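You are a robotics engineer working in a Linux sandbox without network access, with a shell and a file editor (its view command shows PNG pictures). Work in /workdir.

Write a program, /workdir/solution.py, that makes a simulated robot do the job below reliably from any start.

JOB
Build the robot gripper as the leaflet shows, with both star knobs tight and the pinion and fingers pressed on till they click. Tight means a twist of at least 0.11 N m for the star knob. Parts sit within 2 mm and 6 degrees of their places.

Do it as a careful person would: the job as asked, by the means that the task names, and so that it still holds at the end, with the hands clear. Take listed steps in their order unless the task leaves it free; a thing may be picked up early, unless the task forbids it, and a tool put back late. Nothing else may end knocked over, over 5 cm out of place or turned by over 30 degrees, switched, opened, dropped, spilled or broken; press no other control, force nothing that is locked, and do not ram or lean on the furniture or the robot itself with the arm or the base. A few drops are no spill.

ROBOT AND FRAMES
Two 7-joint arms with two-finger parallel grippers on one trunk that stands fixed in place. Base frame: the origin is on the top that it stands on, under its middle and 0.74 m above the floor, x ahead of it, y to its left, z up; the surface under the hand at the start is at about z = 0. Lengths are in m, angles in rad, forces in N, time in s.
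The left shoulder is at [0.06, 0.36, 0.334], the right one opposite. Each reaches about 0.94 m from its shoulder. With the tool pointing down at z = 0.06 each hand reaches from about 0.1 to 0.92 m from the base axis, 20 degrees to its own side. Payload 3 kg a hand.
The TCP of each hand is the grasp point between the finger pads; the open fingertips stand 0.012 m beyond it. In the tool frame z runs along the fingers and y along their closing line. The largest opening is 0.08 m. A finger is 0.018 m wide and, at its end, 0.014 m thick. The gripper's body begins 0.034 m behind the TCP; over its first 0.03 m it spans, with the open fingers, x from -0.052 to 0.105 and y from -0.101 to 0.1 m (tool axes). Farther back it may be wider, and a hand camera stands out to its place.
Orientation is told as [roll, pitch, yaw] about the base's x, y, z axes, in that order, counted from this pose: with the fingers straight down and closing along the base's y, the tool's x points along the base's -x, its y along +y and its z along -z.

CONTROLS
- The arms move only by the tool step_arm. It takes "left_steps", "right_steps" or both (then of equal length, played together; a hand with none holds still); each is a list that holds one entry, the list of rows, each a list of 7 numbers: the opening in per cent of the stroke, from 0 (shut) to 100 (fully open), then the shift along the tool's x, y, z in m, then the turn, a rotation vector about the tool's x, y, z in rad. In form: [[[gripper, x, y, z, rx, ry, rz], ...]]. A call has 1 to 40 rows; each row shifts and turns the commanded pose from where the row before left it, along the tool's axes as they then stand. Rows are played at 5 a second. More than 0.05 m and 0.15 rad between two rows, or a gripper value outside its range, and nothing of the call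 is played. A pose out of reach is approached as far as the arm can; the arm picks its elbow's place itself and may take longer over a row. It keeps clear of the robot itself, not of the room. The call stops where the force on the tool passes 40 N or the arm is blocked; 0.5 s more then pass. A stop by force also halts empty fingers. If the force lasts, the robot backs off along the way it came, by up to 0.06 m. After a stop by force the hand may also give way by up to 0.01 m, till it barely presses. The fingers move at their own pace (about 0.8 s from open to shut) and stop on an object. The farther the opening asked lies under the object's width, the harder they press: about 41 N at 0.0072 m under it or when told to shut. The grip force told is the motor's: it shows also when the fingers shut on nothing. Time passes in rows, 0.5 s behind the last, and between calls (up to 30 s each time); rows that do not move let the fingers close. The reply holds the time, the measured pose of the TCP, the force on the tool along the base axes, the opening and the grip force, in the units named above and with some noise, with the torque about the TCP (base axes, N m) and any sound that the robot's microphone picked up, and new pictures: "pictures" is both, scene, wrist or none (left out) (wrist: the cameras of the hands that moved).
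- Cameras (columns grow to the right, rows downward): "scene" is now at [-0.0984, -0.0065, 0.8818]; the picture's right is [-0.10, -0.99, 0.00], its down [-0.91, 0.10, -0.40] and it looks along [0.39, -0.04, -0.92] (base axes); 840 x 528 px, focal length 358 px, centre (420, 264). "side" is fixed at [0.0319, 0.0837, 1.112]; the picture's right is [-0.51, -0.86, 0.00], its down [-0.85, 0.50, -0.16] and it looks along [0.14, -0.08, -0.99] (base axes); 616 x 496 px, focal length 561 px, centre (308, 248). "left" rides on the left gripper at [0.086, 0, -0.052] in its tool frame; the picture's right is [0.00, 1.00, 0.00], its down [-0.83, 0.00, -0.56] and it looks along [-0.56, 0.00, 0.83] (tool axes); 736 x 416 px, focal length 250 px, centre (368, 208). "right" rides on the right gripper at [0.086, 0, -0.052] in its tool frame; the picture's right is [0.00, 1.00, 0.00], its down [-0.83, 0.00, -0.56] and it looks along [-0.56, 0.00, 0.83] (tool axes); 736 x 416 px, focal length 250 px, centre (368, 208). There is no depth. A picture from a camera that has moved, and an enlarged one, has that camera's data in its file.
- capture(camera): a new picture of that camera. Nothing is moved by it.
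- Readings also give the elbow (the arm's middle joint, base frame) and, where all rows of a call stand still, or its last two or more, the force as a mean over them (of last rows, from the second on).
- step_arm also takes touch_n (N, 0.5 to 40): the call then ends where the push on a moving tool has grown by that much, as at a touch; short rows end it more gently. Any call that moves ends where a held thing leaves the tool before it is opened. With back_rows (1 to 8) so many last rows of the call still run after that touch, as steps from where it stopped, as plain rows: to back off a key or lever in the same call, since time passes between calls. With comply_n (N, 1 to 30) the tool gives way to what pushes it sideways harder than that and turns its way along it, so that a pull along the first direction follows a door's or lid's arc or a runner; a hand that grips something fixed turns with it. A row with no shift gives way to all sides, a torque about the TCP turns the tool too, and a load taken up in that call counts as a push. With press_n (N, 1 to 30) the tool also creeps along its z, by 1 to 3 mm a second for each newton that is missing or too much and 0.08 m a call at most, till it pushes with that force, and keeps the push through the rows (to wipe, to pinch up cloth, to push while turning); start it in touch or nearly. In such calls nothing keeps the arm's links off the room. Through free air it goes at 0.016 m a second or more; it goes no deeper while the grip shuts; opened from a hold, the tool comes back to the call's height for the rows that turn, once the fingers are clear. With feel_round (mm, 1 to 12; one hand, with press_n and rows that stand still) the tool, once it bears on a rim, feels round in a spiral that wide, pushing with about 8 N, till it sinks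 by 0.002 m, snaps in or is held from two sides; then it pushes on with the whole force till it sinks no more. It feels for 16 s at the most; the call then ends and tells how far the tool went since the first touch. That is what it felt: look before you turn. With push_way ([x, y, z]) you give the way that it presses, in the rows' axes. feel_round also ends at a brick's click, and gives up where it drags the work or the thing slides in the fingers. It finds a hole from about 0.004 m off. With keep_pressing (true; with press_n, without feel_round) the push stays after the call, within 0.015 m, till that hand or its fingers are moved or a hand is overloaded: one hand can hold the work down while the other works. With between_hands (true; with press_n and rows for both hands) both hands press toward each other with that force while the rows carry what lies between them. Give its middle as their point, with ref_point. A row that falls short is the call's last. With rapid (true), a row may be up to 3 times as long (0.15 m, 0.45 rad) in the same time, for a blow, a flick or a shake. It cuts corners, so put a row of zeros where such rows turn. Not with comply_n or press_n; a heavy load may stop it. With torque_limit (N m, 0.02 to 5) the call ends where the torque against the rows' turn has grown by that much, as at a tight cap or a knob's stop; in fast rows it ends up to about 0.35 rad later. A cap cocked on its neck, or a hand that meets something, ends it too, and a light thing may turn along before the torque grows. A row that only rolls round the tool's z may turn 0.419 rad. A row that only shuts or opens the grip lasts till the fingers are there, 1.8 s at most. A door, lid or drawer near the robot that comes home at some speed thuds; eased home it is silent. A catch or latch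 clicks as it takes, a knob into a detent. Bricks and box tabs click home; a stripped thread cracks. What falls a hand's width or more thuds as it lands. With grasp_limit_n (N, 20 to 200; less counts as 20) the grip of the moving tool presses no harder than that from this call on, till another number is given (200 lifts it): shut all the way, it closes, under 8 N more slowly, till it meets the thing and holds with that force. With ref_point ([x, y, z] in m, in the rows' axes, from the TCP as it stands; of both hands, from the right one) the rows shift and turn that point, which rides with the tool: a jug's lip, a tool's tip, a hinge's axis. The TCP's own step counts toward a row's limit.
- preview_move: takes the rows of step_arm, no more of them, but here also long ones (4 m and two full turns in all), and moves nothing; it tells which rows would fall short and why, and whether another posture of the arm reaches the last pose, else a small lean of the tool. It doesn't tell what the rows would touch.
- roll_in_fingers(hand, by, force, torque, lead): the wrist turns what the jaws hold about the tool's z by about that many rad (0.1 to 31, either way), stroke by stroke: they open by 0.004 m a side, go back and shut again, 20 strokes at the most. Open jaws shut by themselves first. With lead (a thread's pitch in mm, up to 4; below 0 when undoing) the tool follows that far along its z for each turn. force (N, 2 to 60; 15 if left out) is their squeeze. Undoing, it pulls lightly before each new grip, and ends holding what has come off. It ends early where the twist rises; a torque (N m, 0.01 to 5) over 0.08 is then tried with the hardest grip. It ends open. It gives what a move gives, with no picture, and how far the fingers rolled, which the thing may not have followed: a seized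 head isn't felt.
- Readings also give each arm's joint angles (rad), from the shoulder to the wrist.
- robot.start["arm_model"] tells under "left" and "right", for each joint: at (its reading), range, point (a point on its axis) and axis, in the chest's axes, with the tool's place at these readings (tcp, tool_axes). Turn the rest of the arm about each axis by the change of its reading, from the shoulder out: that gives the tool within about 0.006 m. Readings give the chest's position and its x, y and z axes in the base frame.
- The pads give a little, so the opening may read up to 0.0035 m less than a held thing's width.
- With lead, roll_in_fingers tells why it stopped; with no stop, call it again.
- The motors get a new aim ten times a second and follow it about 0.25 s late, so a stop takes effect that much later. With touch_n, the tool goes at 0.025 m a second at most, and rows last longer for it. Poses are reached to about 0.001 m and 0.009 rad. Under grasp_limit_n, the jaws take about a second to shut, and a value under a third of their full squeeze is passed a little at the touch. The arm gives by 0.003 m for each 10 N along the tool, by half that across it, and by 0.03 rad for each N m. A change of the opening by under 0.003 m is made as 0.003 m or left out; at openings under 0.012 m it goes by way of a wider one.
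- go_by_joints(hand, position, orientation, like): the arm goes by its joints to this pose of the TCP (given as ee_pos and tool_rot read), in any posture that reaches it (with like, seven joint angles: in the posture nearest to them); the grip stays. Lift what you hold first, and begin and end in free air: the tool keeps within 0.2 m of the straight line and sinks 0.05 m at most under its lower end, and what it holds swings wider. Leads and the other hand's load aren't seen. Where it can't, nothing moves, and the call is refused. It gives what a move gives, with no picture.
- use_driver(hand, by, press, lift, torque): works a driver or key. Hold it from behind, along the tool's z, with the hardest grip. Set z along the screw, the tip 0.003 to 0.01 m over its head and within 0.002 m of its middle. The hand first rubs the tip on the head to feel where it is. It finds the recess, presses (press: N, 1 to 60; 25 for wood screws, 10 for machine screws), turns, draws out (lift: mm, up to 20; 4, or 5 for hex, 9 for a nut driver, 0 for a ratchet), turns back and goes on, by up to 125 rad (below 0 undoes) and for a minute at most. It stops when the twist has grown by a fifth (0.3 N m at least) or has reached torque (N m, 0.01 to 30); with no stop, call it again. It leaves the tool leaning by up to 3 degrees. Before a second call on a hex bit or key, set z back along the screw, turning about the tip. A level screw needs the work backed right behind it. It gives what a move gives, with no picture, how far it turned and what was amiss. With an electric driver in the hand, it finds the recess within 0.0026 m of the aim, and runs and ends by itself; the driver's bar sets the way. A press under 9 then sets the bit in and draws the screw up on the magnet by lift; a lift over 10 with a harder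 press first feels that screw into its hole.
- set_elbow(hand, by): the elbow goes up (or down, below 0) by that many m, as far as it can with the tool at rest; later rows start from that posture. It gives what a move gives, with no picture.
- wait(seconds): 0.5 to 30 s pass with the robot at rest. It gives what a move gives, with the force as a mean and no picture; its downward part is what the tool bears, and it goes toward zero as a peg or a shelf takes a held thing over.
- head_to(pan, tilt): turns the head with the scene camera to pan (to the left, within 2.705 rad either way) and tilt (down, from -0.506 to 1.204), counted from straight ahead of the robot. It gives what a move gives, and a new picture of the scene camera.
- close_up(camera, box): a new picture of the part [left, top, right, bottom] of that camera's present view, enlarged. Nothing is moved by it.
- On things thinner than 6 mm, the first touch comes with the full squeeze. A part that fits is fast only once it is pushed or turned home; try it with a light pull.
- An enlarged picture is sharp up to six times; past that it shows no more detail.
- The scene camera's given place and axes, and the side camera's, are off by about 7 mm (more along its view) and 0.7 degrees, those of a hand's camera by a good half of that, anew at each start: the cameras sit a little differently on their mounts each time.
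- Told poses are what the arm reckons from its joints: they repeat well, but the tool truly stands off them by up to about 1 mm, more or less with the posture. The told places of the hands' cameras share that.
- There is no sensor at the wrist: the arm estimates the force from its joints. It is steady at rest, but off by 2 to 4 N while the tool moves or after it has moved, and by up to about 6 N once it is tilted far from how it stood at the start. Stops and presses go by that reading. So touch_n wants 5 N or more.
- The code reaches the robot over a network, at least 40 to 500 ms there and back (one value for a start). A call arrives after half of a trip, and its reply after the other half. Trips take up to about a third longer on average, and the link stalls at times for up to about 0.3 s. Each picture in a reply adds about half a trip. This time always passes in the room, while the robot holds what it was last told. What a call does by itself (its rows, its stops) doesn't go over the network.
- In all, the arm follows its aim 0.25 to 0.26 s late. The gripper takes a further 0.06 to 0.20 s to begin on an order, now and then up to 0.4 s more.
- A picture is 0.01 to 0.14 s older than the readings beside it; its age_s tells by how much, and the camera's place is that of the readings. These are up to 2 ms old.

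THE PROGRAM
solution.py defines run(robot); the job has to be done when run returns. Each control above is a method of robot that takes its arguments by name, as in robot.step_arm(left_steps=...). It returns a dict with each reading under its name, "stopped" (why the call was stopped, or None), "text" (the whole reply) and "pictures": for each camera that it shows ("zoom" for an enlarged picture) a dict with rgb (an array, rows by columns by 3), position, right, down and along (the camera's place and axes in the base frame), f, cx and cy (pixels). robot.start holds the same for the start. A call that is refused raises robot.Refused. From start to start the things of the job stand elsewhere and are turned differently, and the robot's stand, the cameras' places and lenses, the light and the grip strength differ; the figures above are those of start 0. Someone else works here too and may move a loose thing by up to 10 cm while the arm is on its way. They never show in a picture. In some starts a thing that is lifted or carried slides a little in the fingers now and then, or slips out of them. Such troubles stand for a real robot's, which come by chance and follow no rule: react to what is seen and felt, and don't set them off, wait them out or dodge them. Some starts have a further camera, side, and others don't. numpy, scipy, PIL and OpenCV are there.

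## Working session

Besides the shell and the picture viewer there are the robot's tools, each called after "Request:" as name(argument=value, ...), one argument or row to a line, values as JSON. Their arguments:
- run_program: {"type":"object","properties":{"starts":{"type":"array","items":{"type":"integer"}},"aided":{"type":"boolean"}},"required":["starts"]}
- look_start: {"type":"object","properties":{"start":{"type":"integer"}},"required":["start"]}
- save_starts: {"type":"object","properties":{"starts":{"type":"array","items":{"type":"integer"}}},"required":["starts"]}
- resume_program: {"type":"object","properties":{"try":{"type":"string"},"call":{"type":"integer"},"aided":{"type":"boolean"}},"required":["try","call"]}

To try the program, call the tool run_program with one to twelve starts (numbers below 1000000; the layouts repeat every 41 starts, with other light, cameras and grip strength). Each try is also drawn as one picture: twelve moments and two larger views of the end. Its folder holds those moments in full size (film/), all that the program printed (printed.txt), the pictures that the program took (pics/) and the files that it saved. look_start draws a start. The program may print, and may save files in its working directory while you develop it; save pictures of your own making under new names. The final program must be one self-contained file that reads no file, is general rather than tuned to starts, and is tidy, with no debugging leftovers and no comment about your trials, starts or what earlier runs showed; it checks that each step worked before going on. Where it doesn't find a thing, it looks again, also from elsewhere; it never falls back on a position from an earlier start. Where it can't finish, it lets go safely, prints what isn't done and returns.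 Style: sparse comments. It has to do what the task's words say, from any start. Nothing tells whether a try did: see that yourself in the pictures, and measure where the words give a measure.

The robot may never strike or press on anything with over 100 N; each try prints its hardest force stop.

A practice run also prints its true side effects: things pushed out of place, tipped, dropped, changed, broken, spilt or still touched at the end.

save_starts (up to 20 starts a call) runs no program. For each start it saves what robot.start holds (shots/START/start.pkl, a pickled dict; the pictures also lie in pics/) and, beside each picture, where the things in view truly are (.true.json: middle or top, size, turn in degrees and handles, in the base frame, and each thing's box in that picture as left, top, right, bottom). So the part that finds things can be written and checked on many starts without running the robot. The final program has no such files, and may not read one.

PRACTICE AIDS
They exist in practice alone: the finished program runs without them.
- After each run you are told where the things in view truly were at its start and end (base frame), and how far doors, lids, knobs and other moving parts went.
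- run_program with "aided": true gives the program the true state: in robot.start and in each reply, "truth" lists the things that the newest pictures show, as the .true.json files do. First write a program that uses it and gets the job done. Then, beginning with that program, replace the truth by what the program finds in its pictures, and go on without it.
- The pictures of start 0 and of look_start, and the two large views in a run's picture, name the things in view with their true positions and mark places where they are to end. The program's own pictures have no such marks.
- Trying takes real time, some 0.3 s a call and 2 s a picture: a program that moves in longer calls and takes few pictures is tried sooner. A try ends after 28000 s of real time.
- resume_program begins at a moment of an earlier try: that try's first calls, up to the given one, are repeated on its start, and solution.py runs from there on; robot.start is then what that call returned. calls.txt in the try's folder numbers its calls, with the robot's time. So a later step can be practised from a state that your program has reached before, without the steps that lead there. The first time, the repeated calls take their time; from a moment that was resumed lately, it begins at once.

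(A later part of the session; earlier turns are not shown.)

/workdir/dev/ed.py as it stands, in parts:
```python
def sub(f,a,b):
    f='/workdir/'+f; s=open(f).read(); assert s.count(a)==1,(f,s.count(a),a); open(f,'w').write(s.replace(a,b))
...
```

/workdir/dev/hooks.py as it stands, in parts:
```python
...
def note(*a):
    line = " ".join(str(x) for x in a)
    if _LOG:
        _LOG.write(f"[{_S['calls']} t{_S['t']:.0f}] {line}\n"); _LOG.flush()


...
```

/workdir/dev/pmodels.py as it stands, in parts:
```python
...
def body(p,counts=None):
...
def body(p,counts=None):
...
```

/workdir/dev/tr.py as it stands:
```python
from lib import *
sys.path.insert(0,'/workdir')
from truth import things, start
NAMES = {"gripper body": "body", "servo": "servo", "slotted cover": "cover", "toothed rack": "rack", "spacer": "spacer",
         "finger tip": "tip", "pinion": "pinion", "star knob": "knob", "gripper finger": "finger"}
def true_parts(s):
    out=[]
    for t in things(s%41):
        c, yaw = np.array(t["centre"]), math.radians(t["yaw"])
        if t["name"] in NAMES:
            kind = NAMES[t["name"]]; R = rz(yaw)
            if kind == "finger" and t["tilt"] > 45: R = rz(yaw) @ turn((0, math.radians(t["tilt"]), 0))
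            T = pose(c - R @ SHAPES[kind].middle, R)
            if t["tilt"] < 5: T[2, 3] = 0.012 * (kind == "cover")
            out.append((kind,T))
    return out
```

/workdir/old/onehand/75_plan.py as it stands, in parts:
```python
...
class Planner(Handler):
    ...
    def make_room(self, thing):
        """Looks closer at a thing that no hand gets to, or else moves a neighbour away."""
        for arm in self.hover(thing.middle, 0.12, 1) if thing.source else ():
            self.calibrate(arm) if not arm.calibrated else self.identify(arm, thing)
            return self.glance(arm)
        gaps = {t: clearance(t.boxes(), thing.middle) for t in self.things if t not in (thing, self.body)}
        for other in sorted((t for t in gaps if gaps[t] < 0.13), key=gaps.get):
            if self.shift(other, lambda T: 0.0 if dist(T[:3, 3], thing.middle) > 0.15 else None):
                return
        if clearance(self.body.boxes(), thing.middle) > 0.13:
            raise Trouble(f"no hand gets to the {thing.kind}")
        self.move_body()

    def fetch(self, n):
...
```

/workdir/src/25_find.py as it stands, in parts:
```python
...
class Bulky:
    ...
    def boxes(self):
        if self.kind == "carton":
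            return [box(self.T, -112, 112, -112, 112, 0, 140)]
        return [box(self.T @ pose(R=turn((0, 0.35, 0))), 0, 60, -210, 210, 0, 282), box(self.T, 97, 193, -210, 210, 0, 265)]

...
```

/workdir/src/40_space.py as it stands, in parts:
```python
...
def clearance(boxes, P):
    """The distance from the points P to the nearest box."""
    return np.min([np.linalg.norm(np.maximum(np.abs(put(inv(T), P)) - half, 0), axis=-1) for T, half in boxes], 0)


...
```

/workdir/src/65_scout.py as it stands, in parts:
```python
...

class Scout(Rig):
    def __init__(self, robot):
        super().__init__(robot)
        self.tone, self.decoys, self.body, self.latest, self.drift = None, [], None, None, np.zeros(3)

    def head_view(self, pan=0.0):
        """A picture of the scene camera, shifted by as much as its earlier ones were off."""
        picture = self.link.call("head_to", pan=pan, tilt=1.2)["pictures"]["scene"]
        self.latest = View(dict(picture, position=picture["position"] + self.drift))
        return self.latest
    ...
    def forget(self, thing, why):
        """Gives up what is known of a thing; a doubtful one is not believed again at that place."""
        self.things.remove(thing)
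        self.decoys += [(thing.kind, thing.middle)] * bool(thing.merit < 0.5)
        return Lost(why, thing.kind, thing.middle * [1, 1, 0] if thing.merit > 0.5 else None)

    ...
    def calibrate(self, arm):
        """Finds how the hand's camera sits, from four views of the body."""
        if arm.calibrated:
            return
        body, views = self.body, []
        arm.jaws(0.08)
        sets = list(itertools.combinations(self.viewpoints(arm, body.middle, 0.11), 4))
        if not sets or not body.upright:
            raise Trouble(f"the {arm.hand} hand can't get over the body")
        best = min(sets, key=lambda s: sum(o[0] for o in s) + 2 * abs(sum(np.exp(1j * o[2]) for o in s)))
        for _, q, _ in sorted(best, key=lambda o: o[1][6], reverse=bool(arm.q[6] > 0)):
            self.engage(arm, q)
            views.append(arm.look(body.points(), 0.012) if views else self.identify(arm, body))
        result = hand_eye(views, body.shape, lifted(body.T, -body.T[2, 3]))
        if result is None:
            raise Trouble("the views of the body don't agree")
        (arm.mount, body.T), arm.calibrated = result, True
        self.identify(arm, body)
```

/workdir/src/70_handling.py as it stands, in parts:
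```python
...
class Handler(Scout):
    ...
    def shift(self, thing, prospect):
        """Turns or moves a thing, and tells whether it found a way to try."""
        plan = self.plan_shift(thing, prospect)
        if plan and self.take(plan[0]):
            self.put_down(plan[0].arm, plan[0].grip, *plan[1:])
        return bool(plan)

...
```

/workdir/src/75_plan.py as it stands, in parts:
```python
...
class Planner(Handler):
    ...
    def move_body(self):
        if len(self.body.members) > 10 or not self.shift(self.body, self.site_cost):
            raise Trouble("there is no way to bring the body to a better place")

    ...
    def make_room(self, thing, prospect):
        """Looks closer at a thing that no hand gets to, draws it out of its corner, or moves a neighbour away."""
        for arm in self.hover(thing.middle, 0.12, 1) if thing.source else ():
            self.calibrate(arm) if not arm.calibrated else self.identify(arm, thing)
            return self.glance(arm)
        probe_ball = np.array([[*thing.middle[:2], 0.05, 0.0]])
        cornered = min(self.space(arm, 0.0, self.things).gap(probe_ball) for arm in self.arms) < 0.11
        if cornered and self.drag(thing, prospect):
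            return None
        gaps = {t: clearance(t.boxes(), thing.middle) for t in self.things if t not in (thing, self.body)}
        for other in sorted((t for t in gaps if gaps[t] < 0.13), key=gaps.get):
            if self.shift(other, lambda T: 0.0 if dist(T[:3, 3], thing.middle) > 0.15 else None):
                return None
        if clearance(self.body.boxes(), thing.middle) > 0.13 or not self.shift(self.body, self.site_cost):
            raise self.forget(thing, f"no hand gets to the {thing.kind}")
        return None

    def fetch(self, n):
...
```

```bash
cd /workdir; for d in runs/031_* runs/034_*; do echo -n "$(basename $d): "; grep -h "mount \[" $d/log.txt | awk 'NR%3==0' | sed 's/.*mount//' | tr -s ' ' | tr '\n' '|'; echo; done | cut -c1-220; grep -c "in servo" runs/031_*/log.txt | tr '\n' ' '; cat src/50_arm.py
```

```text
031_start43:  [ 3.73 1. 3.29 -0.83 1.29 -0.01] residual 0.151| [ 1.86 -0.15 1.13 3.07 -7.12 6.81] residual 0.104|
031_start45:  [ 4.2 -3.41 9.68 -6.88 3.93 -0.44] residual 0.131| [-3.71 3.72 -3.18 -4.84 2.82 -7.29] residual 0.111|
031_start47:  [-4.62 -1.07 1.16 -3.99 -6.11 -1.36] residual 0.146| [-0.15 0.69 7.54 -4.46 -2.21 -9.12] residual 0.101|
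031_start48:  [-3.96 0.14 2.83 1. 0.69 5. ] residual 0.116| [-1.68 0.19 5.02 1.36 -3.15 1.53] residual 0.095|
031_start52:  [-0.26 0.48 0.25 -0.04 1.32 -1.82] residual 0.104| [3.7 2.24 5.3 5.55 0.82 0.21] residual 0.104|
031_start53:  [ 1.28 -2.69 -8.6 -12.97 -1.87 -1.11] residual 0.112| [ 0.19 2.49 -3.18 -3.72 -3.38 4.6 ] residual 0.1|
031_start62:  [-3.22 0.77 5.42 -1.38 -2.25 2.18] residual 0.158| [ 5.44 6.04 -2.38 -0.1 7.44 -3.2 ] residual 0.278|
031_start64:  [1.84 0.24 2.63 5.35 4.3 5.45] residual 0.138| [ 1.06 -2.3 -1.71 -5.25 -2.89 6.58] residual 0.152|
031_start65:  [-2.35 1.95 2.42 0.67 -2.77 3.63] residual 0.155| [ 0.09 -2.18 4.18 7.66 -4.64 6.56] residual 0.114|
031_start71:  [ 0.34 1.8 1.37 5.33 5.25 -2.93] residual 0.102| [-4.39 1.89 7.94 -4.5 0.08 -2.45] residual 0.135|
031_start81:  [ 0.05 -1.51 -2.57 2.05 -3.59 -9.67] residual 0.128| [-0.11 2.38 3.01 3.62 -1.45 -0.21] residual 0.098|
031_start85:  [ 4.26 -1.59 6.17 -2.24 -5.86 -3.65] residual 0.174| [ 3.05 -1.49 6.14 1.47 -1.74 5.03] residual 0.118|
034_start105:  [-6.22 -1.29 2.73 -0.91 -9.3 1.91] residual 0.118| [ 1.84 0.7 2.33 -2.48 -1.11 -3.06] residual 0.124|
034_start106:  [ 0.24 -0.04 -3.26 5.16 -1.05 2.67] residual 0.118| [ 3.91 -4.14 7.75 1.6 3.88 1.34] residual 0.064|
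034_start110:  [ 2.49 -3.61 8.06 0.78 -6.37 13.56] residual 0.127| [ 1.16 -0.18 3.75 -3.77 3. 5.17] residual 0.133|
034_start126:  [-0.63 -1. 0.7 8.18 -4.25 0.78] residual 0.113| [ 0.74 -0.17 1.46 1.32 2.5 -3.86] residual 0.143|
034_start73:  [-1.8 -2.72 7.83 -0.16 -2.71 -2.41] residual 0.125| [ 0.17 0.57 -3.09 -1.15 3.82 4.42] residual 0.126|
034_start74:  [ -3.82 -0.81 2.6 -11.2 6.87 -4.88] residual 0.121| [ 1.85 2.84 -4.32 -7.05 -0.59 3.22] residual 0.124|
034_start75:  [-2.33 0.33 -3.45 0.86 2.51 -4.33] residual 0.156| [ 1.5 1.17 -2.93 -5.19 -1.71 5.14] residual 0.115|
034_start76:  [-2.59 1.82 2.07 7.32 4.57 -8.14] residual 0.145| [-1.48 0.88 -6.1 3.44 -4.47 -4.51] residual 0.066|
034_start77:  [-4.54 -1.31 -2.79 1.12 4.68 -1.01] residual 0.119| [-4.32 -2.25 4.84 -9.71 -9.52 9.44] residual 0.174|
034_start78:  [ 2.12 -6.05 -8.8 -4.89 2.09 1.23] residual 0.149| [ 2.31 5.33 5.64 -6.09 -10.58 3.37] residual 0.203|
034_start79:  [-0.04 -2.11 -9.91 -5.32 -0.65 4.82] residual 0.246|
034_start80:  [-0.36 2.08 4.8 -3.45 -4.57 -2.52] residual 0.087| [ 0.67 1.41 3.25 -3.92 1.06 10.31] residual 0.135|
runs/031_start43/log.txt:1 runs/031_start45/log.txt:1 runs/031_start47/log.txt:1 runs/031_start48/log.txt:1 runs/031_start52/log.txt:1 runs/031_start53/log.txt:1 runs/031_start62/log.txt:1 runs/031_start64/log.txt:1 runs/031_start65/log.txt:1 runs/031_start71/log.txt:1 runs/031_start81/log.txt:1 runs/031_start85/log.txt:1 

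# ---------------------------------------------------------------- driving an arm

CAMERA = pose((0.0864, 0, -0.052), turn((0, -0.597, 0)) @ rz(PI / 2))
GIVE = 0.35 * MM


class Trouble(Exception):
    """A step did not go as it should."""


class Lost(Trouble):
    """A part is not where it should be; it was last near that place."""

    def __init__(self, message, kind, place):
        super().__init__(message)
        self.kind, self.place = kind, place


class Link:
    """The robot and its latest readings."""

    def __init__(self, robot):
        self.robot, self.now, self.clicks = robot, robot.start, 0

    def call(self, control, **arguments):
        try:
            reply = getattr(self.robot, control)(**arguments)
        except self.robot.Refused as refusal:
            note("REFUSED", control, str(refusal))  #DEV
            raise Trouble(f"{control} was refused ({refusal})") from None
        if "left_ee_pos" in reply:
            self.now = reply
        heard = [line for line in reply["text"].splitlines() if line.startswith("heard")]
        self.clicks += any("snap" in line or "click" in line for line in heard)
        trace(control, arguments, reply)  #DEV
        return reply

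    def zoom(self, camera, corner, size):
        return self.call("close_up", camera=camera, box=[*corner.tolist(), *(corner + size).tolist()])["pictures"]["zoom"]


class Arm:
    def __init__(self, link, hand):
        self.link, self.hand = link, hand
        self.opening, self.mount, self.calibrated = self.width, np.zeros(6), False
        self.load, self.hold, self.grip, self.gripped, self.aim = None, None, None, 0.0, self.T
        self.lens = View(link.now["pictures"].get(hand) or link.call("capture", camera=hand)["pictures"][hand])
        self.gaps, self.barred = [], []

    def read(self, name):
        return np.array(self.link.now[f"{self.hand}_{name}"], float)

    @property
    def T(self):
        return pose(self.read("ee_pos"), Rotation.from_euler("xyz", self.read("tool_rot")).as_matrix() @ DOWN)

    @property
    def q(self):
        return SIGN[self.hand] * self.read("joint angles") + ZERO[self.hand]

    @property
    def width(self):
        return float(self.read("grip_width"))

    def mind_load(self, reply):
        if self.load and self.opening == 0 and ("left the tool" in (reply["stopped"] or "") or self.width < self.gripped / 2):
            kind, self.load = self.load.kind, None
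            raise Lost(f"the {kind} slipped out of the {self.hand} hand", kind, self.T[:3, 3] * [1, 1, 0])
        return reply

    def play(self, poses, **options):
        """Plays one row for each of these poses, and keeps track of the commanded pose."""
        for k in range(0, len(poses), 40):
            path = [self.aim] + poses[k:k + 40]
            rows = [[min(self.opening / 0.08, 1) * 100, *offset(a, b).tolist()] for a, b in zip(path, path[1:])]
            reply = self.link.call("step_arm", **{f"{self.hand}_steps": [rows]}, **options)
            short = "out of reach" in reply["text"]
            self.aim = self.T if reply["stopped"] or short else path[-1]
            if short:
                self.barred.append(poses[-1])
            elif "press_n" in options and not reply["stopped"]:
                self.aim = nudge(self.aim, (0, 0, offset(self.aim, self.T)[2] + GIVE * options["press_n"], 0, 0, 0))
            note("   rows", len(rows), "miss", np.round(offset(path[-1], self.T) * 1000, 1), "F", self.read("contact_force"), "w", self.width)  #DEV
            if self.mind_load(reply)["stopped"]:
                break
        return reply

    def line(self, A, B, pace):
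        d = offset(A, B)
        n = max(1, math.ceil(max(dist(d[:3]) / pace, dist(d[3:]) / min(5 * pace, 0.14))))
        return [nudge(A, d * k / n) for k in range(1, n + 1)]

    def glide(self, T, pace=0.025, **options):
        """A straight move, at that pace in m a row."""
        return self.play(self.line(self.aim, T, pace), **options)

    def settle(self, T, pace=0.015, **options):
        """A straight move whose last row is large enough to get past the arm's dead band."""
        near = nudge(lifted(T, 1.5 * MM), (0, 0, 0, 0, 0, 0.012))
        return self.play(self.line(self.aim, near, pace) + [near, T], **options)

    def jaws(self, opening):
        self.opening = opening = min(opening, 0.08)
        for _ in range(4):
            if abs(self.width - opening) < 3 * MM:
                return
            self.play([self.aim] * 2)
        raise Trouble(f"the {self.hand} jaws don't open")

    def shut(self, width):
        """Shuts the jaws, and tells whether they hold something of that width."""
        self.opening, before = 0.0, 1.0
        for _ in range(3):
            self.play([self.aim] * 2)
            if self.width < width + 2.5 * MM or self.width > before - MM:
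                break
            before = self.width
        self.gripped = self.width
        return -3.6 * MM < self.width - width < 2.5 * MM

    def roll(self, angle, pace=0.4, **options):
        """Turns the hand about its own axis, clockwise as seen from behind."""
        angles = np.linspace(0, angle, 2 + int(abs(angle) / pace))[1:]
        if self.play([self.aim @ at(yaw=a) for a in angles], **options)["stopped"]:
            raise Trouble(f"the {self.hand} hand was stopped as it turned")

    def ease(self):
        """Takes the push off after a press."""
        self.glide(nudge(self.aim, (0, 0, offset(self.aim, self.T)[2], 0, 0, 0)))

    def rise(self, height):
        self.aim, goal = self.T, lifted(self.T, height)
        if "out of reach" in self.glide(goal)["text"]:
            for q in nearest(self.hand, goal, self.q):
                self.swing(q)

    def swing(self, q):
        T = chain(self.hand, q)[7]
        try:
            reply = self.link.call("go_by_joints", hand=self.hand, position=T[:3, 3].tolist(),
                                   orientation=Rotation.from_matrix(T[:3, :3] @ DOWN).as_euler("xyz").tolist(),
                                   like=((q - ZERO[self.hand]) * SIGN[self.hand]).tolist())
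        except Trouble:
            note("   by rows", np.round(self.q, 2), np.round(q, 2))  #DEV
            path = [self.aim, *chain(self.hand, np.linspace(self.q, q, 11)[1:])[7]]
            return self.play([S for A, B in zip(path, path[1:]) for S in self.line(A, B, 0.025)])
        self.aim = self.T if reply["stopped"] else T
        note("   swing", self.hand, np.round(q, 2), "miss", np.round(np.abs(self.q - q).max(), 3), np.round(dist(self.T[:3, 3], T[:3, 3]) * 1000, 1), reply["stopped"] or "")  #DEV
        return self.mind_load(reply)

    def follow(self, route):
        """Goes straight by the joints through these postures, and tells whether the arm kept to that way."""
        for q in route:
            way = np.linspace(self.q, q, math.ceil((np.abs(q - self.q) / [1.0, 1.0, 1.2, 1.2, 1.6, 1.6, 6]).max()) + 1)
            for before, step in zip(way, way[1:]):
                if self.swing(step)["stopped"]:
                    self.barred.append(chain(self.hand, route[-1])[7])
                    self.swing(before)
                    raise Trouble(f"the {self.hand} arm was stopped on its way")
                if apart(self.hand, self.q, step) > 0.08:
                    return False
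        return True

    def screens(self, T):
        """The jaws and what they hold, with the tool at T."""
        jaws = [(JAW, T @ pose(R=rz(a)) @ pose((0, self.width / 2, 0))) for a in (0, PI)]
        return jaws + ([(self.load.shape, T @ self.hold)] if self.load else [])

    def view(self, picture):
        """The told places of camera and tool disagree by a constant, which is taken out here."""
        self.gaps.append(picture["position"] - (self.T @ CAMERA)[:3, 3])
        view = View(dict(picture, position=picture["position"] - np.median(self.gaps, 0)), self.mount)
        view.tool = view.told @ inv(CAMERA)
        view.screens = self.screens(view.tool)
        return view

    def wide(self):
        return self.view(self.link.call("capture", camera=self.hand)["pictures"][self.hand])

    def look(self, points, margin=0.004):
        """An enlarged picture of these points."""
        lens = self.lens
        lens.told = self.T @ CAMERA
        lens.remount(self.mount)
        uv = np.clip(lens.project(points), 0, lens.size)
        extent = uv.max(0) - uv.min(0) + 2 * margin * lens.scale(np.mean(points, 0))
        size = np.round(lens.size * np.clip((extent / lens.size).max(), 1 / 6, 1)).astype(int)
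        corner = np.clip((uv.max(0) + uv.min(0) - size) / 2, 0, lens.size - size).astype(int)
        return self.view(self.link.zoom(self.hand, corner, size))
```

```bash
cd /workdir; cat dev/ed.py; cat /tmp/mc1.log | grep -c ok; grep FAIL /tmp/mc1.log | cut -c1-300; cat dev/mock.py | head -150
```

```text
def sub(f,a,b):
    f='/workdir/'+f; s=open(f).read(); assert s.count(a)==1,(f,s.count(a),a); open(f,'w').write(s.replace(a,b))
def cut(f,a,b,new=''):
    """replaces from the start of a up to (not including) b"""
    f='/workdir/'+f; s=open(f).read(); assert s.count(a)==1,(f,s.count(a),a); i=s.index(a); j=s.index(b,i+1) if b else len(s)
    open(f,'w').write(s[:i]+new+s[j:])
3
"""Kinematic mock: vision returns the belief, the arms follow by IK. usage: mock.py [-v] layouts..."""
import sys, time, os
os.environ["OMP_NUM_THREADS"] = os.environ["OPENBLAS_NUM_THREADS"] = "1"
sys.path.insert(0, '/workdir/dev')
import lib
from tr import true_parts, things, start, NAMES
g = vars(lib)
globals().update({k: v for k, v in g.items() if not k.startswith('__')})
V = '-v' in sys.argv
EV = []
def ev(*a):
    line = " ".join(map(str, a))
    if line not in EV[-3:]: EV.append(line)
    if V: print(*a)
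g['note'] = (lambda *a: print("   ", *a) if not str(a[0]).startswith(("   rows", "   swing")) else None) if V else (lambda *a: None)
g['say'] = ev
g['_S'] = {"truth": []}
g['dump'] = lambda *a: None
g['resumed'] = lambda job, tasks: tasks
g['checkpoint'] = lambda job, name, left: ev("##", name) if V else None
g['print'] = ev


class Fake:
    class Refused(Exception): pass
    def __init__(self, s):
        st = start(s); self.pictures = st["pictures"]
        self.q = {h: SIGN[h] * np.array(st[h + "_joint angles"]) + ZERO[h] for h in HANDS}
        self.w = {h: 0.08 for h in HANDS}; self.expect = 0; self.t = 0; self.n = 0; self.short = 0
        self.aim = {h: chain(h, self.q[h])[7] for h in HANDS}
        self.start = dict(self.reply(), pictures=self.pictures)
    def reply(self, text="", stopped=None):
        self.n += 1
        if self.n > 1500: raise SystemError("too many calls")
        r = dict(text=text, stopped=stopped, time=self.t)
        for h in HANDS:
            T = chain(h, self.q[h])[7]
            r.update({h + "_ee_pos": T[:3, 3], h + "_tool_rot": Rotation.from_matrix(T[:3, :3] @ DOWN).as_euler("xyz"), h + "_grip_width": self.w[h],
                      h + "_joint angles": (self.q[h] - ZERO[h]) * SIGN[h], h + "_contact_force": np.zeros(3)})
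        return r
    def ik(self, h, T):
        q = self.q[h]
        f = postures(h, T, q7=np.clip(q[6] + np.linspace(-0.5, 0.5, 101), -2.85, 2.85), margin=0.0)
        if not len(f): return None
        b = f[np.linalg.norm(f - q, axis=1).argmin()]
        return b if dist(b, q) < 0.7 or apart(h, b, q) < 0.06 else None
    def step_arm(self, left_steps=None, right_steps=None, **o):
        h = "left" if left_steps else "right"; rows = (left_steps or right_steps)[0]
        assert 1 <= len(rows) <= 40
        short = False
        for r in rows:
            assert 0 <= r[0] <= 100 and dist(r[1:4]) <= 0.05 and dist(r[4:]) <= (0.419 if dist(r[1:6]) < 1e-9 else 0.15), r
            self.aim[h] = nudge(self.aim[h], np.array(r[1:]))
            q = self.ik(h, self.aim[h]) if dist(r[1:6]) > 1e-9 else self.q[h] + np.eye(7)[6] * r[6]
            if q is not None and abs(q[6]) > 2.87: q = None
            if q is None: short = True; self.short += 1; V and ev("  SHORT", h, np.round(self.aim[h][:3, 3], 3), np.round(self.q[h], 2))
            else: self.q[h] = q
            self.w[h] = r[0] * 0.0008 if r[0] > 0 else self.w[h] if self.w[h] <= self.expect + 1e-6 or self.held.get(h) else self.expect
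            self.held[h] = r[0] == 0
            self.t += max(0.2, dist(r[1:4]) / 0.025 * ("touch_n" in o))
        self.t += 0.8
        if short: self.aim[h] = chain(h, self.q[h])[7]
        return self.reply(("heard: snap" if "press_n" in o else "") + ("\nout of reach" if short else ""))
    held = {}
    def go_by_joints(self, hand, position, orientation, like):
        q = SIGN[hand] * np.array(like) + ZERO[hand]
        self.t += 1.5 + np.abs(q - self.q[hand]).max() * 1.0
        self.q[hand] = q; self.aim[hand] = chain(hand, q)[7]
        return self.reply()
    def roll_in_fingers(self, hand, by, **o):
        self.t += 3 * by; self.w[hand] = 0.027; self.held[hand] = False; self.rolls = getattr(self, "rolls", 0) + 1
        self.q[hand] = self.q[hand] + np.eye(7)[6] * by; self.aim[hand] = chain(hand, self.q[hand])[7]
        return self.reply("rose to the torque" if self.rolls % 4 == 0 or o["force"] > 20 else "")


class Blind:
    def __init__(self, tool): self.screens, self.tool = [], tool
def look(self, *a, **k): self.link.robot.t += 0.5; self.link.robot.n += 1; return Blind(self.T)
Arm.look = look
_shut = Arm.shut
def shut(self, width): self.link.robot.expect = width; return _shut(self, width)
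Arm.shut = shut
g['triangulate'] = lambda steep, low, shape, T, spin: (T, 1.0)
g['slide'] = lambda view, shape, T, *a, **k: (T, 1.0)
g['hand_eye'] = lambda views, shape, T: (np.zeros(6), T)
Job.glance = lambda *a, **k: None
Job.has_slid = lambda *a: False
Job.painted = lambda *a: True
def measure(self, view, n, ranges):
    kind, S = self.body.members[n]
    return (lifted(S, -1.0 * MM) if kind == "knob" and S[2, 3] > 0.0535 else S), 1.0
Job.measure = measure
def identify(self, arm, thing):
    thing.source, thing.merit = None, 1.0
    return arm.look()
Job.identify = identify
def search(self, kind, near=None): raise SystemError("search " + kind)
Job.search = search
Job.take_off = lambda *a: None
def survey(self):
    self.things, self.bulky, self.clutter = [], [], [Clutter(at(600), (0.44, 2.4, 0.29))]
    v = View(start(LAYOUT)['pictures']['scene'])
    self.walls = [Clutter(pose((far_edge(v, colours(v, table_tone(v))) + 0.23, 0, 0)), (0.5, 3, 1.2))]
    for arm in self.arms: arm.glide(pose((-0.04, 0, max(0.36 - arm.T[2, 3], 0))) @ arm.T)
    for arm in self.arms: self.park(arm)
    self.clutter = []
    populate(self, LAYOUT)
def populate(self, s):
    for kind, T in true_parts(s):
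        self.things.append(Thing(kind, grounded(SHAPES[kind], T, RESTS[kind][0][2, 3]), 0.6, object()))
    for t in things(s):
        c, yaw = np.array(t["centre"]), math.radians(t["yaw"])
        if t["name"] == "leaflet":
            a = wrap(yaw + PI / 2, PI); self.bulky.append(Bulky("leaflet", (*(c[:2] - 0.0965 * np.array([math.cos(a), math.sin(a)])), a)))
        elif "carton of" in t["name"]: self.bulky.append(Bulky("carton", (*c[:2], wrap(yaw, PI / 2))))
        elif t["name"] not in NAMES and t["foot_top_z"][1] > 0:
            self.clutter.append(Clutter(pose((*c[:2], 0), rz(yaw)), (*t["size"][:2], t["foot_top_z"][1])))
    ev("missing", [k for k, n in (("body",1),("servo",1),("pinion",1),("rack",2),("spacer",2),("cover",1),("knob",2),("finger",2),("tip",2)) if len(self.loose(k)) < n]) if len(self.things) < 14 else None
Job.survey = survey
_shift = Job.shift
def shift(self, thing, prospect):
    before = thing.T; t0 = time.process_time()
    r = _shift(self, thing, prospect)
    ev("shift", thing.kind, r, "up" if thing.T[2, 2] > before[2, 2] + 0.3 else "", np.round(thing.T[:2, 3], 2), f"{time.process_time() - t0:.0f}s")
    return r
Job.shift = shift

if __name__ == "__main__":
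    for LAYOUT in [int(a) for a in sys.argv[1:] if a.isdigit()]:
        EV.clear(); Fake.held = {}; robot = Fake(LAYOUT); t0 = time.process_time()
        try: lib.run(robot)
        except SystemError as e: ev("ABORT", e)
        print(f"L{LAYOUT} calls {robot.n} t {robot.t:.0f} short {robot.short} cpu {time.process_time() - t0:.0f} |", " | ".join(e[:150] for e in EV[:30]) if not V else "", flush=True)
```

```bash
cd /workdir; cat src/40_space.py; cat src/15_parts.py | sed -n 75,123p
```

```text
# ---------------------------------------------------------------- keeping clear

SWAY = np.array([1, 1, 1, 1, 0.6, 0.6, 0.3])


def box(T, x0, x1, y0, y1, z0, z1):
    """A box in the frame T, as its own frame and half its size."""
    low, high = np.array([x0, y0, z0]) * MM, np.array([x1, y1, z1]) * MM
    return T @ pose((low + high) / 2), (high - low) / 2


def filling(boxes):
    """Balls that cover these boxes."""
    balls = []
    for T, half in boxes:
        r = max(half.min(), 5 * MM)
        axes = [np.linspace(-1, 1, math.ceil(1.5 * max(h - r, 0) / r) + 1) * max(h - r, 0) for h in half]
        balls += [(*put(T, p), 1.2 * r) for p in itertools.product(*axes)]
    return np.array(balls).reshape(-1, 4)


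def clearance(boxes, P):
    """The distance from the points P to the nearest box."""
    return np.min([np.linalg.norm(np.maximum(np.abs(put(inv(T), P)) - half, 0), axis=-1) for T, half in boxes], 0)


def ball_gap(A, B):
    d = (A[..., :3] ** 2).sum(-1)[..., None] + (B[..., :3] ** 2).sum(-1)[..., None, :]
    d -= 2 * A[..., :3] @ np.swapaxes(B[..., :3], -1, -2)
    return (np.sqrt(np.maximum(d, 0)) - A[..., 3:] - B[..., None, :, 3]).min((-1, -2))


def strain(hand, Q):
    """How awkward the postures Q are."""
    slack = np.minimum(Q - LOW, HIGH - Q)
    return (0.25 * Q[..., 2] ** 2 + 0.2 * Q[..., 4] ** 2 + 0.1 * Q[..., 0] ** 2 + 0.01 * Q[..., 6] ** 2
            + (np.maximum(0.35 - slack, 0) ** 2).sum(-1) * 8 + np.maximum(Q[..., 3] + 0.9, 0) ** 2 * 6)


def tightness(room):
    return 2 * max(1 - room / 0.015, 0) ** 2


class Space:
    """The room around one arm whose tool fills the given balls, and has to stay away from the barred poses."""

    def __init__(self, hand, tool, boxes, balls, barred):
        self.hand, self.tool, self.balls, self.barred = hand, tool, balls, barred
        frames = np.array([inv(T) for T, _ in boxes])
        self.axes, self.origin = frames[:, :3, :3].reshape(-1, 3), frames[:, :3, 3].ravel()
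        self.half = np.concatenate([half for _, half in boxes])
        self.base = BASE_BALLS[hand]

    def gap(self, B):
        q = (np.abs(B[..., :3] @ self.axes.T + self.origin) - self.half).reshape(B.shape[:-1] + (-1, 3))
        gap = (np.sqrt((np.maximum(q, 0) ** 2).sum(-1).min(-1)) - B[..., 3]).min(-1)
        floor = (B[..., 2] - B[..., 3]).min(-1) + 0.5 * MM
        return np.where(floor < 0, floor, np.minimum(gap, ball_gap(B, self.balls)))

    def tool_room(self, poses):
        B = carried(np.asarray(poses), self.tool)
        return np.minimum(self.gap(B), ball_gap(B, self.base))

    def arm_room(self, Q):
        links = arm_balls(self.hand, Q, self.tool)
        wrist = np.concatenate(links[4:], -2)
        own = np.min([ball_gap(wrist, self.base), ball_gap(wrist, np.concatenate(links[:2], -2)) - 25 * MM,
                      ball_gap(links[7], links[4][..., :5, :])], 0)
        return np.minimum(own, self.gap(np.concatenate(links[1:7], -2) + [0, 0, 0, 10 * MM]))

    def room(self, Q):
        return np.minimum(self.arm_room(Q), self.tool_room(chain(self.hand, Q)[7]))

    def stance(self, poses):
        """The cost and first posture of the best way to pass through these tool poses, or None."""
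        families = [postures(self.hand, T, margin=0.05) for T in poses]
        gaps = [offset(T, B) for T in poses for B in self.barred]
        if not all(len(f) for f in families) or any(dist(d[:3]) < 0.015 and dist(d[3:]) < 0.25 for d in gaps):
            return None
        order = np.argsort(strain(self.hand, families[-1]))
        for some in (order[:12], order[12::3]):
            steps = [families[-1][some]]
            cost = np.zeros(len(some))
            for family in families[-2::-1]:
                d = np.linalg.norm(steps[-1][:, None] - family, axis=2)
                cost += np.where(d.min(1) < 0.8, 0, np.inf)
                steps.append(family[d.argmin(1)])
            Q = np.array(steps)
            if len(some):
                room = self.arm_room(Q).min(0)
                cost += strain(self.hand, Q).max(0) + np.where(room > 0, np.maximum(1 - room / 0.03, 0) ** 2, np.inf)
                if cost.min() < np.inf:
                    return float(cost.min()), Q[-1, cost.argmin()]
        return None

    def lane(self, T, back):
        """The cost and first posture of a straight move that ends at T and begins that far back, or None."""
        path = [pose(back * k) @ T for k in np.linspace(1, 0, 6)]
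        room = self.tool_room(path).min()
        stance = room > MM and self.stance([path[0], path[-1]])
        return (stance[0] + tightness(room), stance[1]) if stance else None

    def free_roll(self, q):
        """How far the hand can roll on about its own axis."""
        rolls = np.linspace(0.1, FULL_STROKE, 30)
        Q = q + rolls[:, None] * np.eye(7)[6]
        blocked = (Q[:, 6] > 2.5) | (self.tool_room(chain(self.hand, Q)[7]) < 6 * MM)
        return rolls[blocked].min(initial=FULL_STROKE) - 0.1

    def hubs(self, ends):
        """Postures to pass by: spread over the table with the tool down, and around both ends."""
        rng = np.random.default_rng(0)
        folds = [(-0.75, -2.75), (-0.3, -2.5), (0.1, -2.3), (-0.45, -2.15), (0.15, -1.8), (-0.9, -2.4)]
        nodes = [(q1, q2, 0, q4, 0, q2 - q4, q7) for q1 in np.arange(-2, 2.1, 0.5) for q2, q4 in folds
                 for q7 in (ends[0][6], ends[1][6], (ends[0][6] + ends[1][6]) / 2)]
        for q in ends:
            T = chain(self.hand, q)[7]
            for shift in [(0, 0, 0.05), (0, 0, 0.12), (0, 0, 0.22), (0.1, 0, 0.05), (-0.1, 0, 0.1), (0.15, 0, 0.15)]:
                nodes += nearest(self.hand, pose(shift) @ T, q)
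            nodes += list(q + rng.normal(0, 0.25, (25, 7)))
        Q = np.clip(nodes, LOW + 0.05, HIGH - 0.05)
        return Q[(self.room(Q) > 0.02) & (chain(self.hand, Q)[7][:, 2, 3] > 0.1)]

    def by_hubs(self, q0, q1, passable):
        nodes = np.vstack([q0, q1, self.hubs((q0, q1))])
        places = chain(self.hand, nodes)[7][:, :3, 3]
        cost = 0.3 + cdist(nodes * SWAY, nodes * SWAY) + 2 * cdist(places, places)
        cost[0, 1] = cost[1, 0] = np.inf
        for _ in range(500):
            before, path = dijkstra(cost, indices=1, return_predecessors=True)[1], [0]
            if before[0] < 0:
                break
            while path[-1] != 1:
                path.append(before[path[-1]])
            blocked = next(((a, b) for a, b in zip(path, path[1:]) if not passable(nodes[a], nodes[b])), None)
            if not blocked:
                return list(nodes[path[1:]])
            cost[blocked] = cost[blocked[::-1]] = np.inf
        return None

    @staticmethod
    def by_trees(q0, q1, passable):
        """Grows a tree of ways from each end till the two meet, then cuts the corners."""
        rng, trees = np.random.default_rng(0), ([[q0]], [[q1]])

        def closest(tree, q):
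            return tree[np.linalg.norm((np.array([way[-1] for way in tree]) - q) * SWAY, axis=1).argmin()]

        for _ in range(4000):
            k = int(len(trees[1]) < len(trees[0]))
            aim = np.clip(q0 + rng.uniform(-0.3, 1.3) * (q1 - q0) + rng.normal(0, 0.8, 7), LOW + 0.05, HIGH - 0.05)
            way = closest(trees[k], aim)
            q = way[-1] + (aim - way[-1]) * min(rng.uniform(0.15, 0.7) / dist(aim, way[-1]), 1)
            if passable(way[-1], q):
                trees[k].append(way + [q])
                rest = closest(trees[1 - k], q)
                if passable(q, rest[-1]):
                    way, found = (way + [q] + rest[::-1])[::1 - 2 * k], []
                    while len(way) > 1:
                        way = way[next(i for i in range(len(way) - 1, 0, -1) if i == 1 or passable(way[0], way[i])):]
                        found.append(way[0])
                    return found
        return None

    def route(self, q0, q1):
        """Postures to go by from q0 to q1 with room to spare, or None."""
        room = np.minimum(self.room(np.array([q0, q1])) - MM, 0.015)
        lowest = min(*chain(self.hand, np.array([q0, q1]))[7][:, 2, 3], 0.1) - 0.02

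        def passable(a, b):
            Q = np.linspace(a, b, 3 + int(np.abs(a - b) @ [30, 30, 25, 25, 15, 12, 8]))
            near = [np.linalg.norm(Q - q, axis=1) for q in (q0, q1)]
            need = np.minimum(0.015, np.minimum(room[0] + 0.03 * near[0], room[1] + 0.03 * near[1]))
            return (chain(self.hand, Q)[7][:, 2, 3].min() > lowest
                    and all((self.room(Q[k::4]) > need[k::4]).all() for k in (2, 0, 1, 3) if k < len(Q)))

        return [q1] if passable(q0, q1) else self.by_hubs(q0, q1, passable) or self.by_trees(q0, q1, passable)
    socket = pose((0, 19 * MM, 0), turn((0, PI, 0)))
    return s.add(block(-4.62, 4.62, -3.63, 3.63, -12, 0, -1.04), hole=True, frame=socket).done()


def tip_shape():
    s = Shape().add(block(-7.33, 7.33, -10.3, 10.3, 0, 28, 1.45, 2.6))
    return s.add(block(-4.2, 4.2, -7.2, 7.2, -24, 0, -1.0), hole=True, frame=pose(R=turn((0, PI, 0)))).done()


SHAPES = {"body": body_shape(), "servo": servo_shape(), "pinion": pinion_shape(), "rack": rack_shape(),
          "spacer": spacer_shape(), "cover": cover_shape(), "knob": knob_shape(), "finger": finger_shape(),
          "tip": tip_shape()}

JAW = (Shape(3).add([rect(-9.3, 9.3, 0.2, 16, -4.5), rect(-9.3, 9.3, 0.2, 14.5, 12.3)])
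       .add([rect(-10, 10, 10, 29, -40), rect(-10, 10, 14, 28, -20), rect(-9.3, 9.3, 8, 16, -4.5)]).done())
BULK = {"body": [(-74, 74, -28, 28, 0, 37), (61.5, 66.5, -2.5, 2.5, 37, 60), (-66.5, -61.5, -2.5, 2.5, 37, 60)],
        "servo": [(-27, 27, -10, 10, 0, 34), (7, 13, -3, 3, 34, 41)],
        "pinion": [(-12.5, 12.5, -12.5, 12.5, 0, 8)],
        "rack": [(-36, 36, -5.1, 8.3, 0, 17), (24, 36, -3.5, 3.5, 17, 36)],
        "spacer": [(-6, 6, -6, 6, 0, 18)],
        "cover": [(-74, 74, -28, 28, 0, 5)],
        "knob": [(-10, 10, -10, 10, 0, 13)],
        "finger": [(-8.5, 8.5, -8, 26.5, 0, 16), (-4, 4, -7, 7, 16, 56)],
        "tip": [(-7.4, 7.4, -10.3, 10.3, 0, 28)]}
SPINS = {"pinion": 16, "spacer": 16, "knob": 6, "tip": 2, "cover": 2}
SIDES = {"body": (Y, -Y), "servo": (Y, -Y, X, -X, -Z), "pinion": (X + Y / 5, -Z), "rack": (Y, -Y, -Z), "spacer": (X,),
         "knob": (Y, -Z), "finger": (X, -X, Y, -Y), "tip": (X, Y, -Z)}


def grounded(shape, T, height=0.0):
    """T, raised or lowered till the shape's lowest corner is at that height."""
    return lifted(T, height - put(T, shape.corners)[:, 2].min())


def rests(kind):
    """The poses in which a part can lie on the table, upright first."""
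    shape, bulk = SHAPES[kind], np.array(BULK[kind]).reshape(-1, 3, 2) * MM
    centre = np.average(bulk.mean(2), 0, np.diff(bulk).prod((1, 2)))
    hull = planes(shape.corners)
    feet = centre - (hull[:, :3] @ centre + hull[:, 3])[:, None] * hull[:, :3]
    stable = hull[(feet @ hull[:, :3].T + hull[:, 3]).max(1) < 1e-6]
    found = [at(z=12), at()] if kind == "cover" else [at()]
    for side in SIDES.get(kind, ()):
        *down, height = stable[(stable[:, :3] @ side).argmin()]
        found.append(pose(-height * UP, Rotation.align_vectors([-UP], [down])[0].as_matrix()))
    return found


RESTS = {kind: rests(kind) for kind in SHAPES}
```

```bash
cd /workdir; cp -r src old/src_035; (cd dev; nohup python mc.py -r 500 1000 > /tmp/mc2.log 2>&1 &) ; sleep 560; cat /tmp/mc1.log /tmp/mc2.log | grep -c ^ok; grep -hv ^ok /tmp/mc1.log /tmp/mc2.log | cut -c1-260
```

```text
165
FAIL 30 L30 n2 pinion [ 0.467 -0.274] up [0. 0. 1.] clutter0 8s | shift pinion False  [ 0.47 -0.27] 0s | drag False 0.0 | shift cover True  [0.4  0.26] 2s | TROUBLE Lost('no hand gets to the pinion')  | shift pinion False  [ 0.47 -0.27] 0s | drag False 0.0
FAIL 31 L31 n8 knob [ 0.519 -0.145] up [0. 1. 0.] leaflet12 45s | shift knob False  [ 0.52 -0.15] 0s | drag False 0.0 | TROUBLE Lost('no hand gets to the knob') 
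FAIL 69 L28 n1 servo [ 0.162 -0.294] up [1.  0.  0.3] foot30 114s | shift servo False  [ 0.18 -0.31] 0s | drag False 0.0 | shift tip True  [0.2 0. ] 2s | shift pinion True  [0.46 0.28] 2s | shift servo False  [ 0.18 -0.31] 0s | drag False 0.0 | shift cover Tru
FAIL 76 L35 n8 knob [ 0.074 -0.247] up [-0.  0. -1.] foot43 7s | shift knob False  [ 0.07 -0.25] 1s | drag False 0.0 | shift finger True  [0.38 0.1 ] 3s | TROUBLE Lost('no hand gets to the knob')  | shift knob False  [ 0.07 -0.25] 1s | drag False 0.0
FAIL 577 L3 n6 spacer [-0.021  0.057] up [0. 0. 1.] mast8 6s | shift spacer False  [-0.02  0.06] 1s | drag False 0.0 | TROUBLE Lost('no hand gets to the spacer') 
FAIL 592 L18 n5 spacer [0.372 0.038] up [0. 0. 1.] body8 110s | shift spacer False  [0.37 0.04] 2s | shift spacer True  [ 0.2  -0.04] 3s | shift spacer False  [0.37 0.04] 1s | shift cover True  [ 0.36 -0.14] 2s | shift cover True  [ 0.3  -0.14] 2s | shift spac
```

```bash
cd /workdir; python - <<'E'
import sys; sys.path.insert(0,'dev')
from ed import *
sub('src/65_scout.py', """        best = min(sets, key=lambda s: sum(o[0] for o in s) + 2 * abs(sum(np.exp(1j * o[2]) for o in s)))
        for _, q, _ in sorted(best, key=lambda o: o[1][6], reverse=bool(arm.q[6] > 0)):
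""", """        best = min(sets, key=lambda s: sum(o[0] for o in s) + 2 * one_sidedness(s))
        note("  views", arm.hand, round(one_sidedness(best), 2))  #DEV
        for _, q, _ in sorted(best, key=lambda o: o[1][6], reverse=bool(arm.q[6] > 0)):
""")
sub('src/65_scout.py', """        (arm.mount, body.T), arm.calibrated = result, True
""", """        (arm.mount, body.T), arm.calibrated, arm.doubtful = result, True, one_sidedness(best) > 1.5
""")
sub('src/65_scout.py', """class Scout(Rig):
""", """def one_sidedness(viewpoints):
    return abs(sum(np.exp(1j * yaw) for _, _, yaw in viewpoints))


class Scout(Rig):
""")
sub('src/50_arm.py', "self.opening, self.mount, self.calibrated = self.width, np.zeros(6), False", "self.opening, self.mount, self.calibrated, self.doubtful = self.width, np.zeros(6), False, False")
sub('src/80_build.py', """        for arm in self.arms:
            self.calibrate(arm)
""", """        for arm in self.arms:
            arm.calibrated &= not arm.doubtful
            self.calibrate(arm)
""")
sub('src/75_plan.py', """        if clearance(self.body.boxes(), thing.middle) > 0.13 or not self.shift(self.body, self.site_cost):
            raise self.forget(thing, f"no hand gets to the {thing.kind}")
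        return None
""", """        if clearance(self.body.boxes(), thing.middle) > 0.13:
            raise self.forget(thing, f"no hand gets to the {thing.kind}")
        return self.move_body()
""")
E
python build.py; grep -n "calibrated" src/*.py | wc -l; cat dev/hooks.py | head -80
```

```text
2551 lines
10


import os, pickle, time as _time, json as _json
np.set_printoptions(precision=3, suppress=True, linewidth=200)
_LOG = open("log.txt", "w") if not os.path.exists("/workdir/dev/OFFLINE_" + str(os.getpid())) else None
_S = {"calls": 0, "t": 0.0, "pic": 0, "cap": 1300, "truth": []}


def note(*a):
    line = " ".join(str(x) for x in a)
    if _LOG:
        _LOG.write(f"[{_S['calls']} t{_S['t']:.0f}] {line}\n"); _LOG.flush()


def say(*a):
    note(*a); print(f"[{_S['calls']}]", *a)


def trace(control, arguments, reply):
    _S["calls"] += 1
    if _S["calls"] > _S["cap"]: raise SystemError("too many calls")
    _S["t"] = reply.get("time", _S["t"])
    if reply.get("truth"): _S["truth"] = reply["truth"]
    if control not in ("close_up", "capture"):
        extra = [l for l in reply["text"].splitlines() if not l.startswith(("left_", "right_", "time", "chest", "head pan", "left joints", "right joints"))]
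        extra = " | ".join(extra)
        if extra.strip(): note("      >", control, {k: v for k, v in arguments.items() if not k.endswith("steps") and k not in ("like", "position", "orientation")}, extra[:500])


def snap(name, view, items):
    im = view.rgb[..., ::-1].copy()
    for k, (shape, T) in enumerate(items):
        idx, uv, n, w = view.edges(shape, T, margin=0)
        for p in uv[::2]:
            cv2.circle(im, (int(round(p[0] * 16)), int(round(p[1] * 16))), 12, [(0, 255, 0), (255, 0, 255), (255, 255, 0), (0, 255, 255)][k % 4], -1, cv2.LINE_AA, 4)
    if view.tool is not None: im = im[::-1, ::-1]
    cv2.imwrite(f"s{_S['calls']:04d}_{name}.jpg", im, [cv2.IMWRITE_JPEG_QUALITY, 90])
    pickle.dump(dict(told=view.told, T=view.T, f=view.f, c=view.c, tool=view.tool, poses=[T for _, T in items]), open(f"s{_S['calls']:04d}_{name}.pkl", "wb"))
VERBOSE = False


def mm(x): return np.round(np.asarray(x) * 1000, 1)


def dump(job, name, left=None):
    state = dict(truth=_S["truth"], left=left, tone=job.tone, decoys=job.decoys, clicks=job.link.clicks - job.clicks,
                 things=[(t.kind, t.T, t.merit, t.source is not None, t.members, t is job.body) for t in job.things],
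                 bulky=[(t.kind, t.T) for t in job.bulky], walls=[(t.T, t.size) for t in job.walls], clutter=[(t.T, t.size) for t in job.clutter],
                 arms=[dict(mount=a.mount, calibrated=a.calibrated, opening=a.opening, gaps=a.gaps[-30:], aim=a.aim) for a in job.arms],
                 q=[a.q for a in job.arms], loads=[a.load and (a.load.kind, a.hold, tuple(a.grip)) for a in job.arms],
                 now={k: v for k, v in job.link.now.items() if k not in ("pictures", "truth")})
    pickle.dump(state, open(f"c{_S['calls']:04d}_{name.split()[-1]}.state", "wb"))


def restore(job, state):
    class Source: slack = 0.012
    job.tone, job.decoys, job.things = state["tone"], state["decoys"], []
    for kind, T, merit, source, members, is_body in state["things"]:
        t = Thing(kind, T, merit, Source() if source else None); t.members = members; t.set_member(0, *members[0])
        job.things.append(t)
        if is_body: job.body = t
    job.bulky = [Bulky(k, (*T[:2, 3], heading(T))) for k, T in state["bulky"]]
    job.clutter = [Clutter(T, size) for T, size in state["clutter"]]
    job.walls = [Clutter(T, size) for T, size in state.get('walls', [(pose((0.985, 0, 0)), (0.5, 3, 1.2))])]
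    for a, d in zip(job.arms, state["arms"]): vars(a).update(d)


STATE = None
def resumed(job, tasks):
    if not STATE: return tasks
    restore(job, STATE)
    return tasks[-STATE["left"]:]
def checkpoint(job, name, left): note("##", name); dump(job, name, left)
_whole = run
def run(robot):
    try: _whole(robot)
    except SystemError as e: say("CUT OFF", e)
def tell(r):
    return " | ".join(l for l in r["text"].splitlines() if not l.startswith(("left_", "right_", "time", "chest", "head pan", "left joints", "right joints")))[:600]
```

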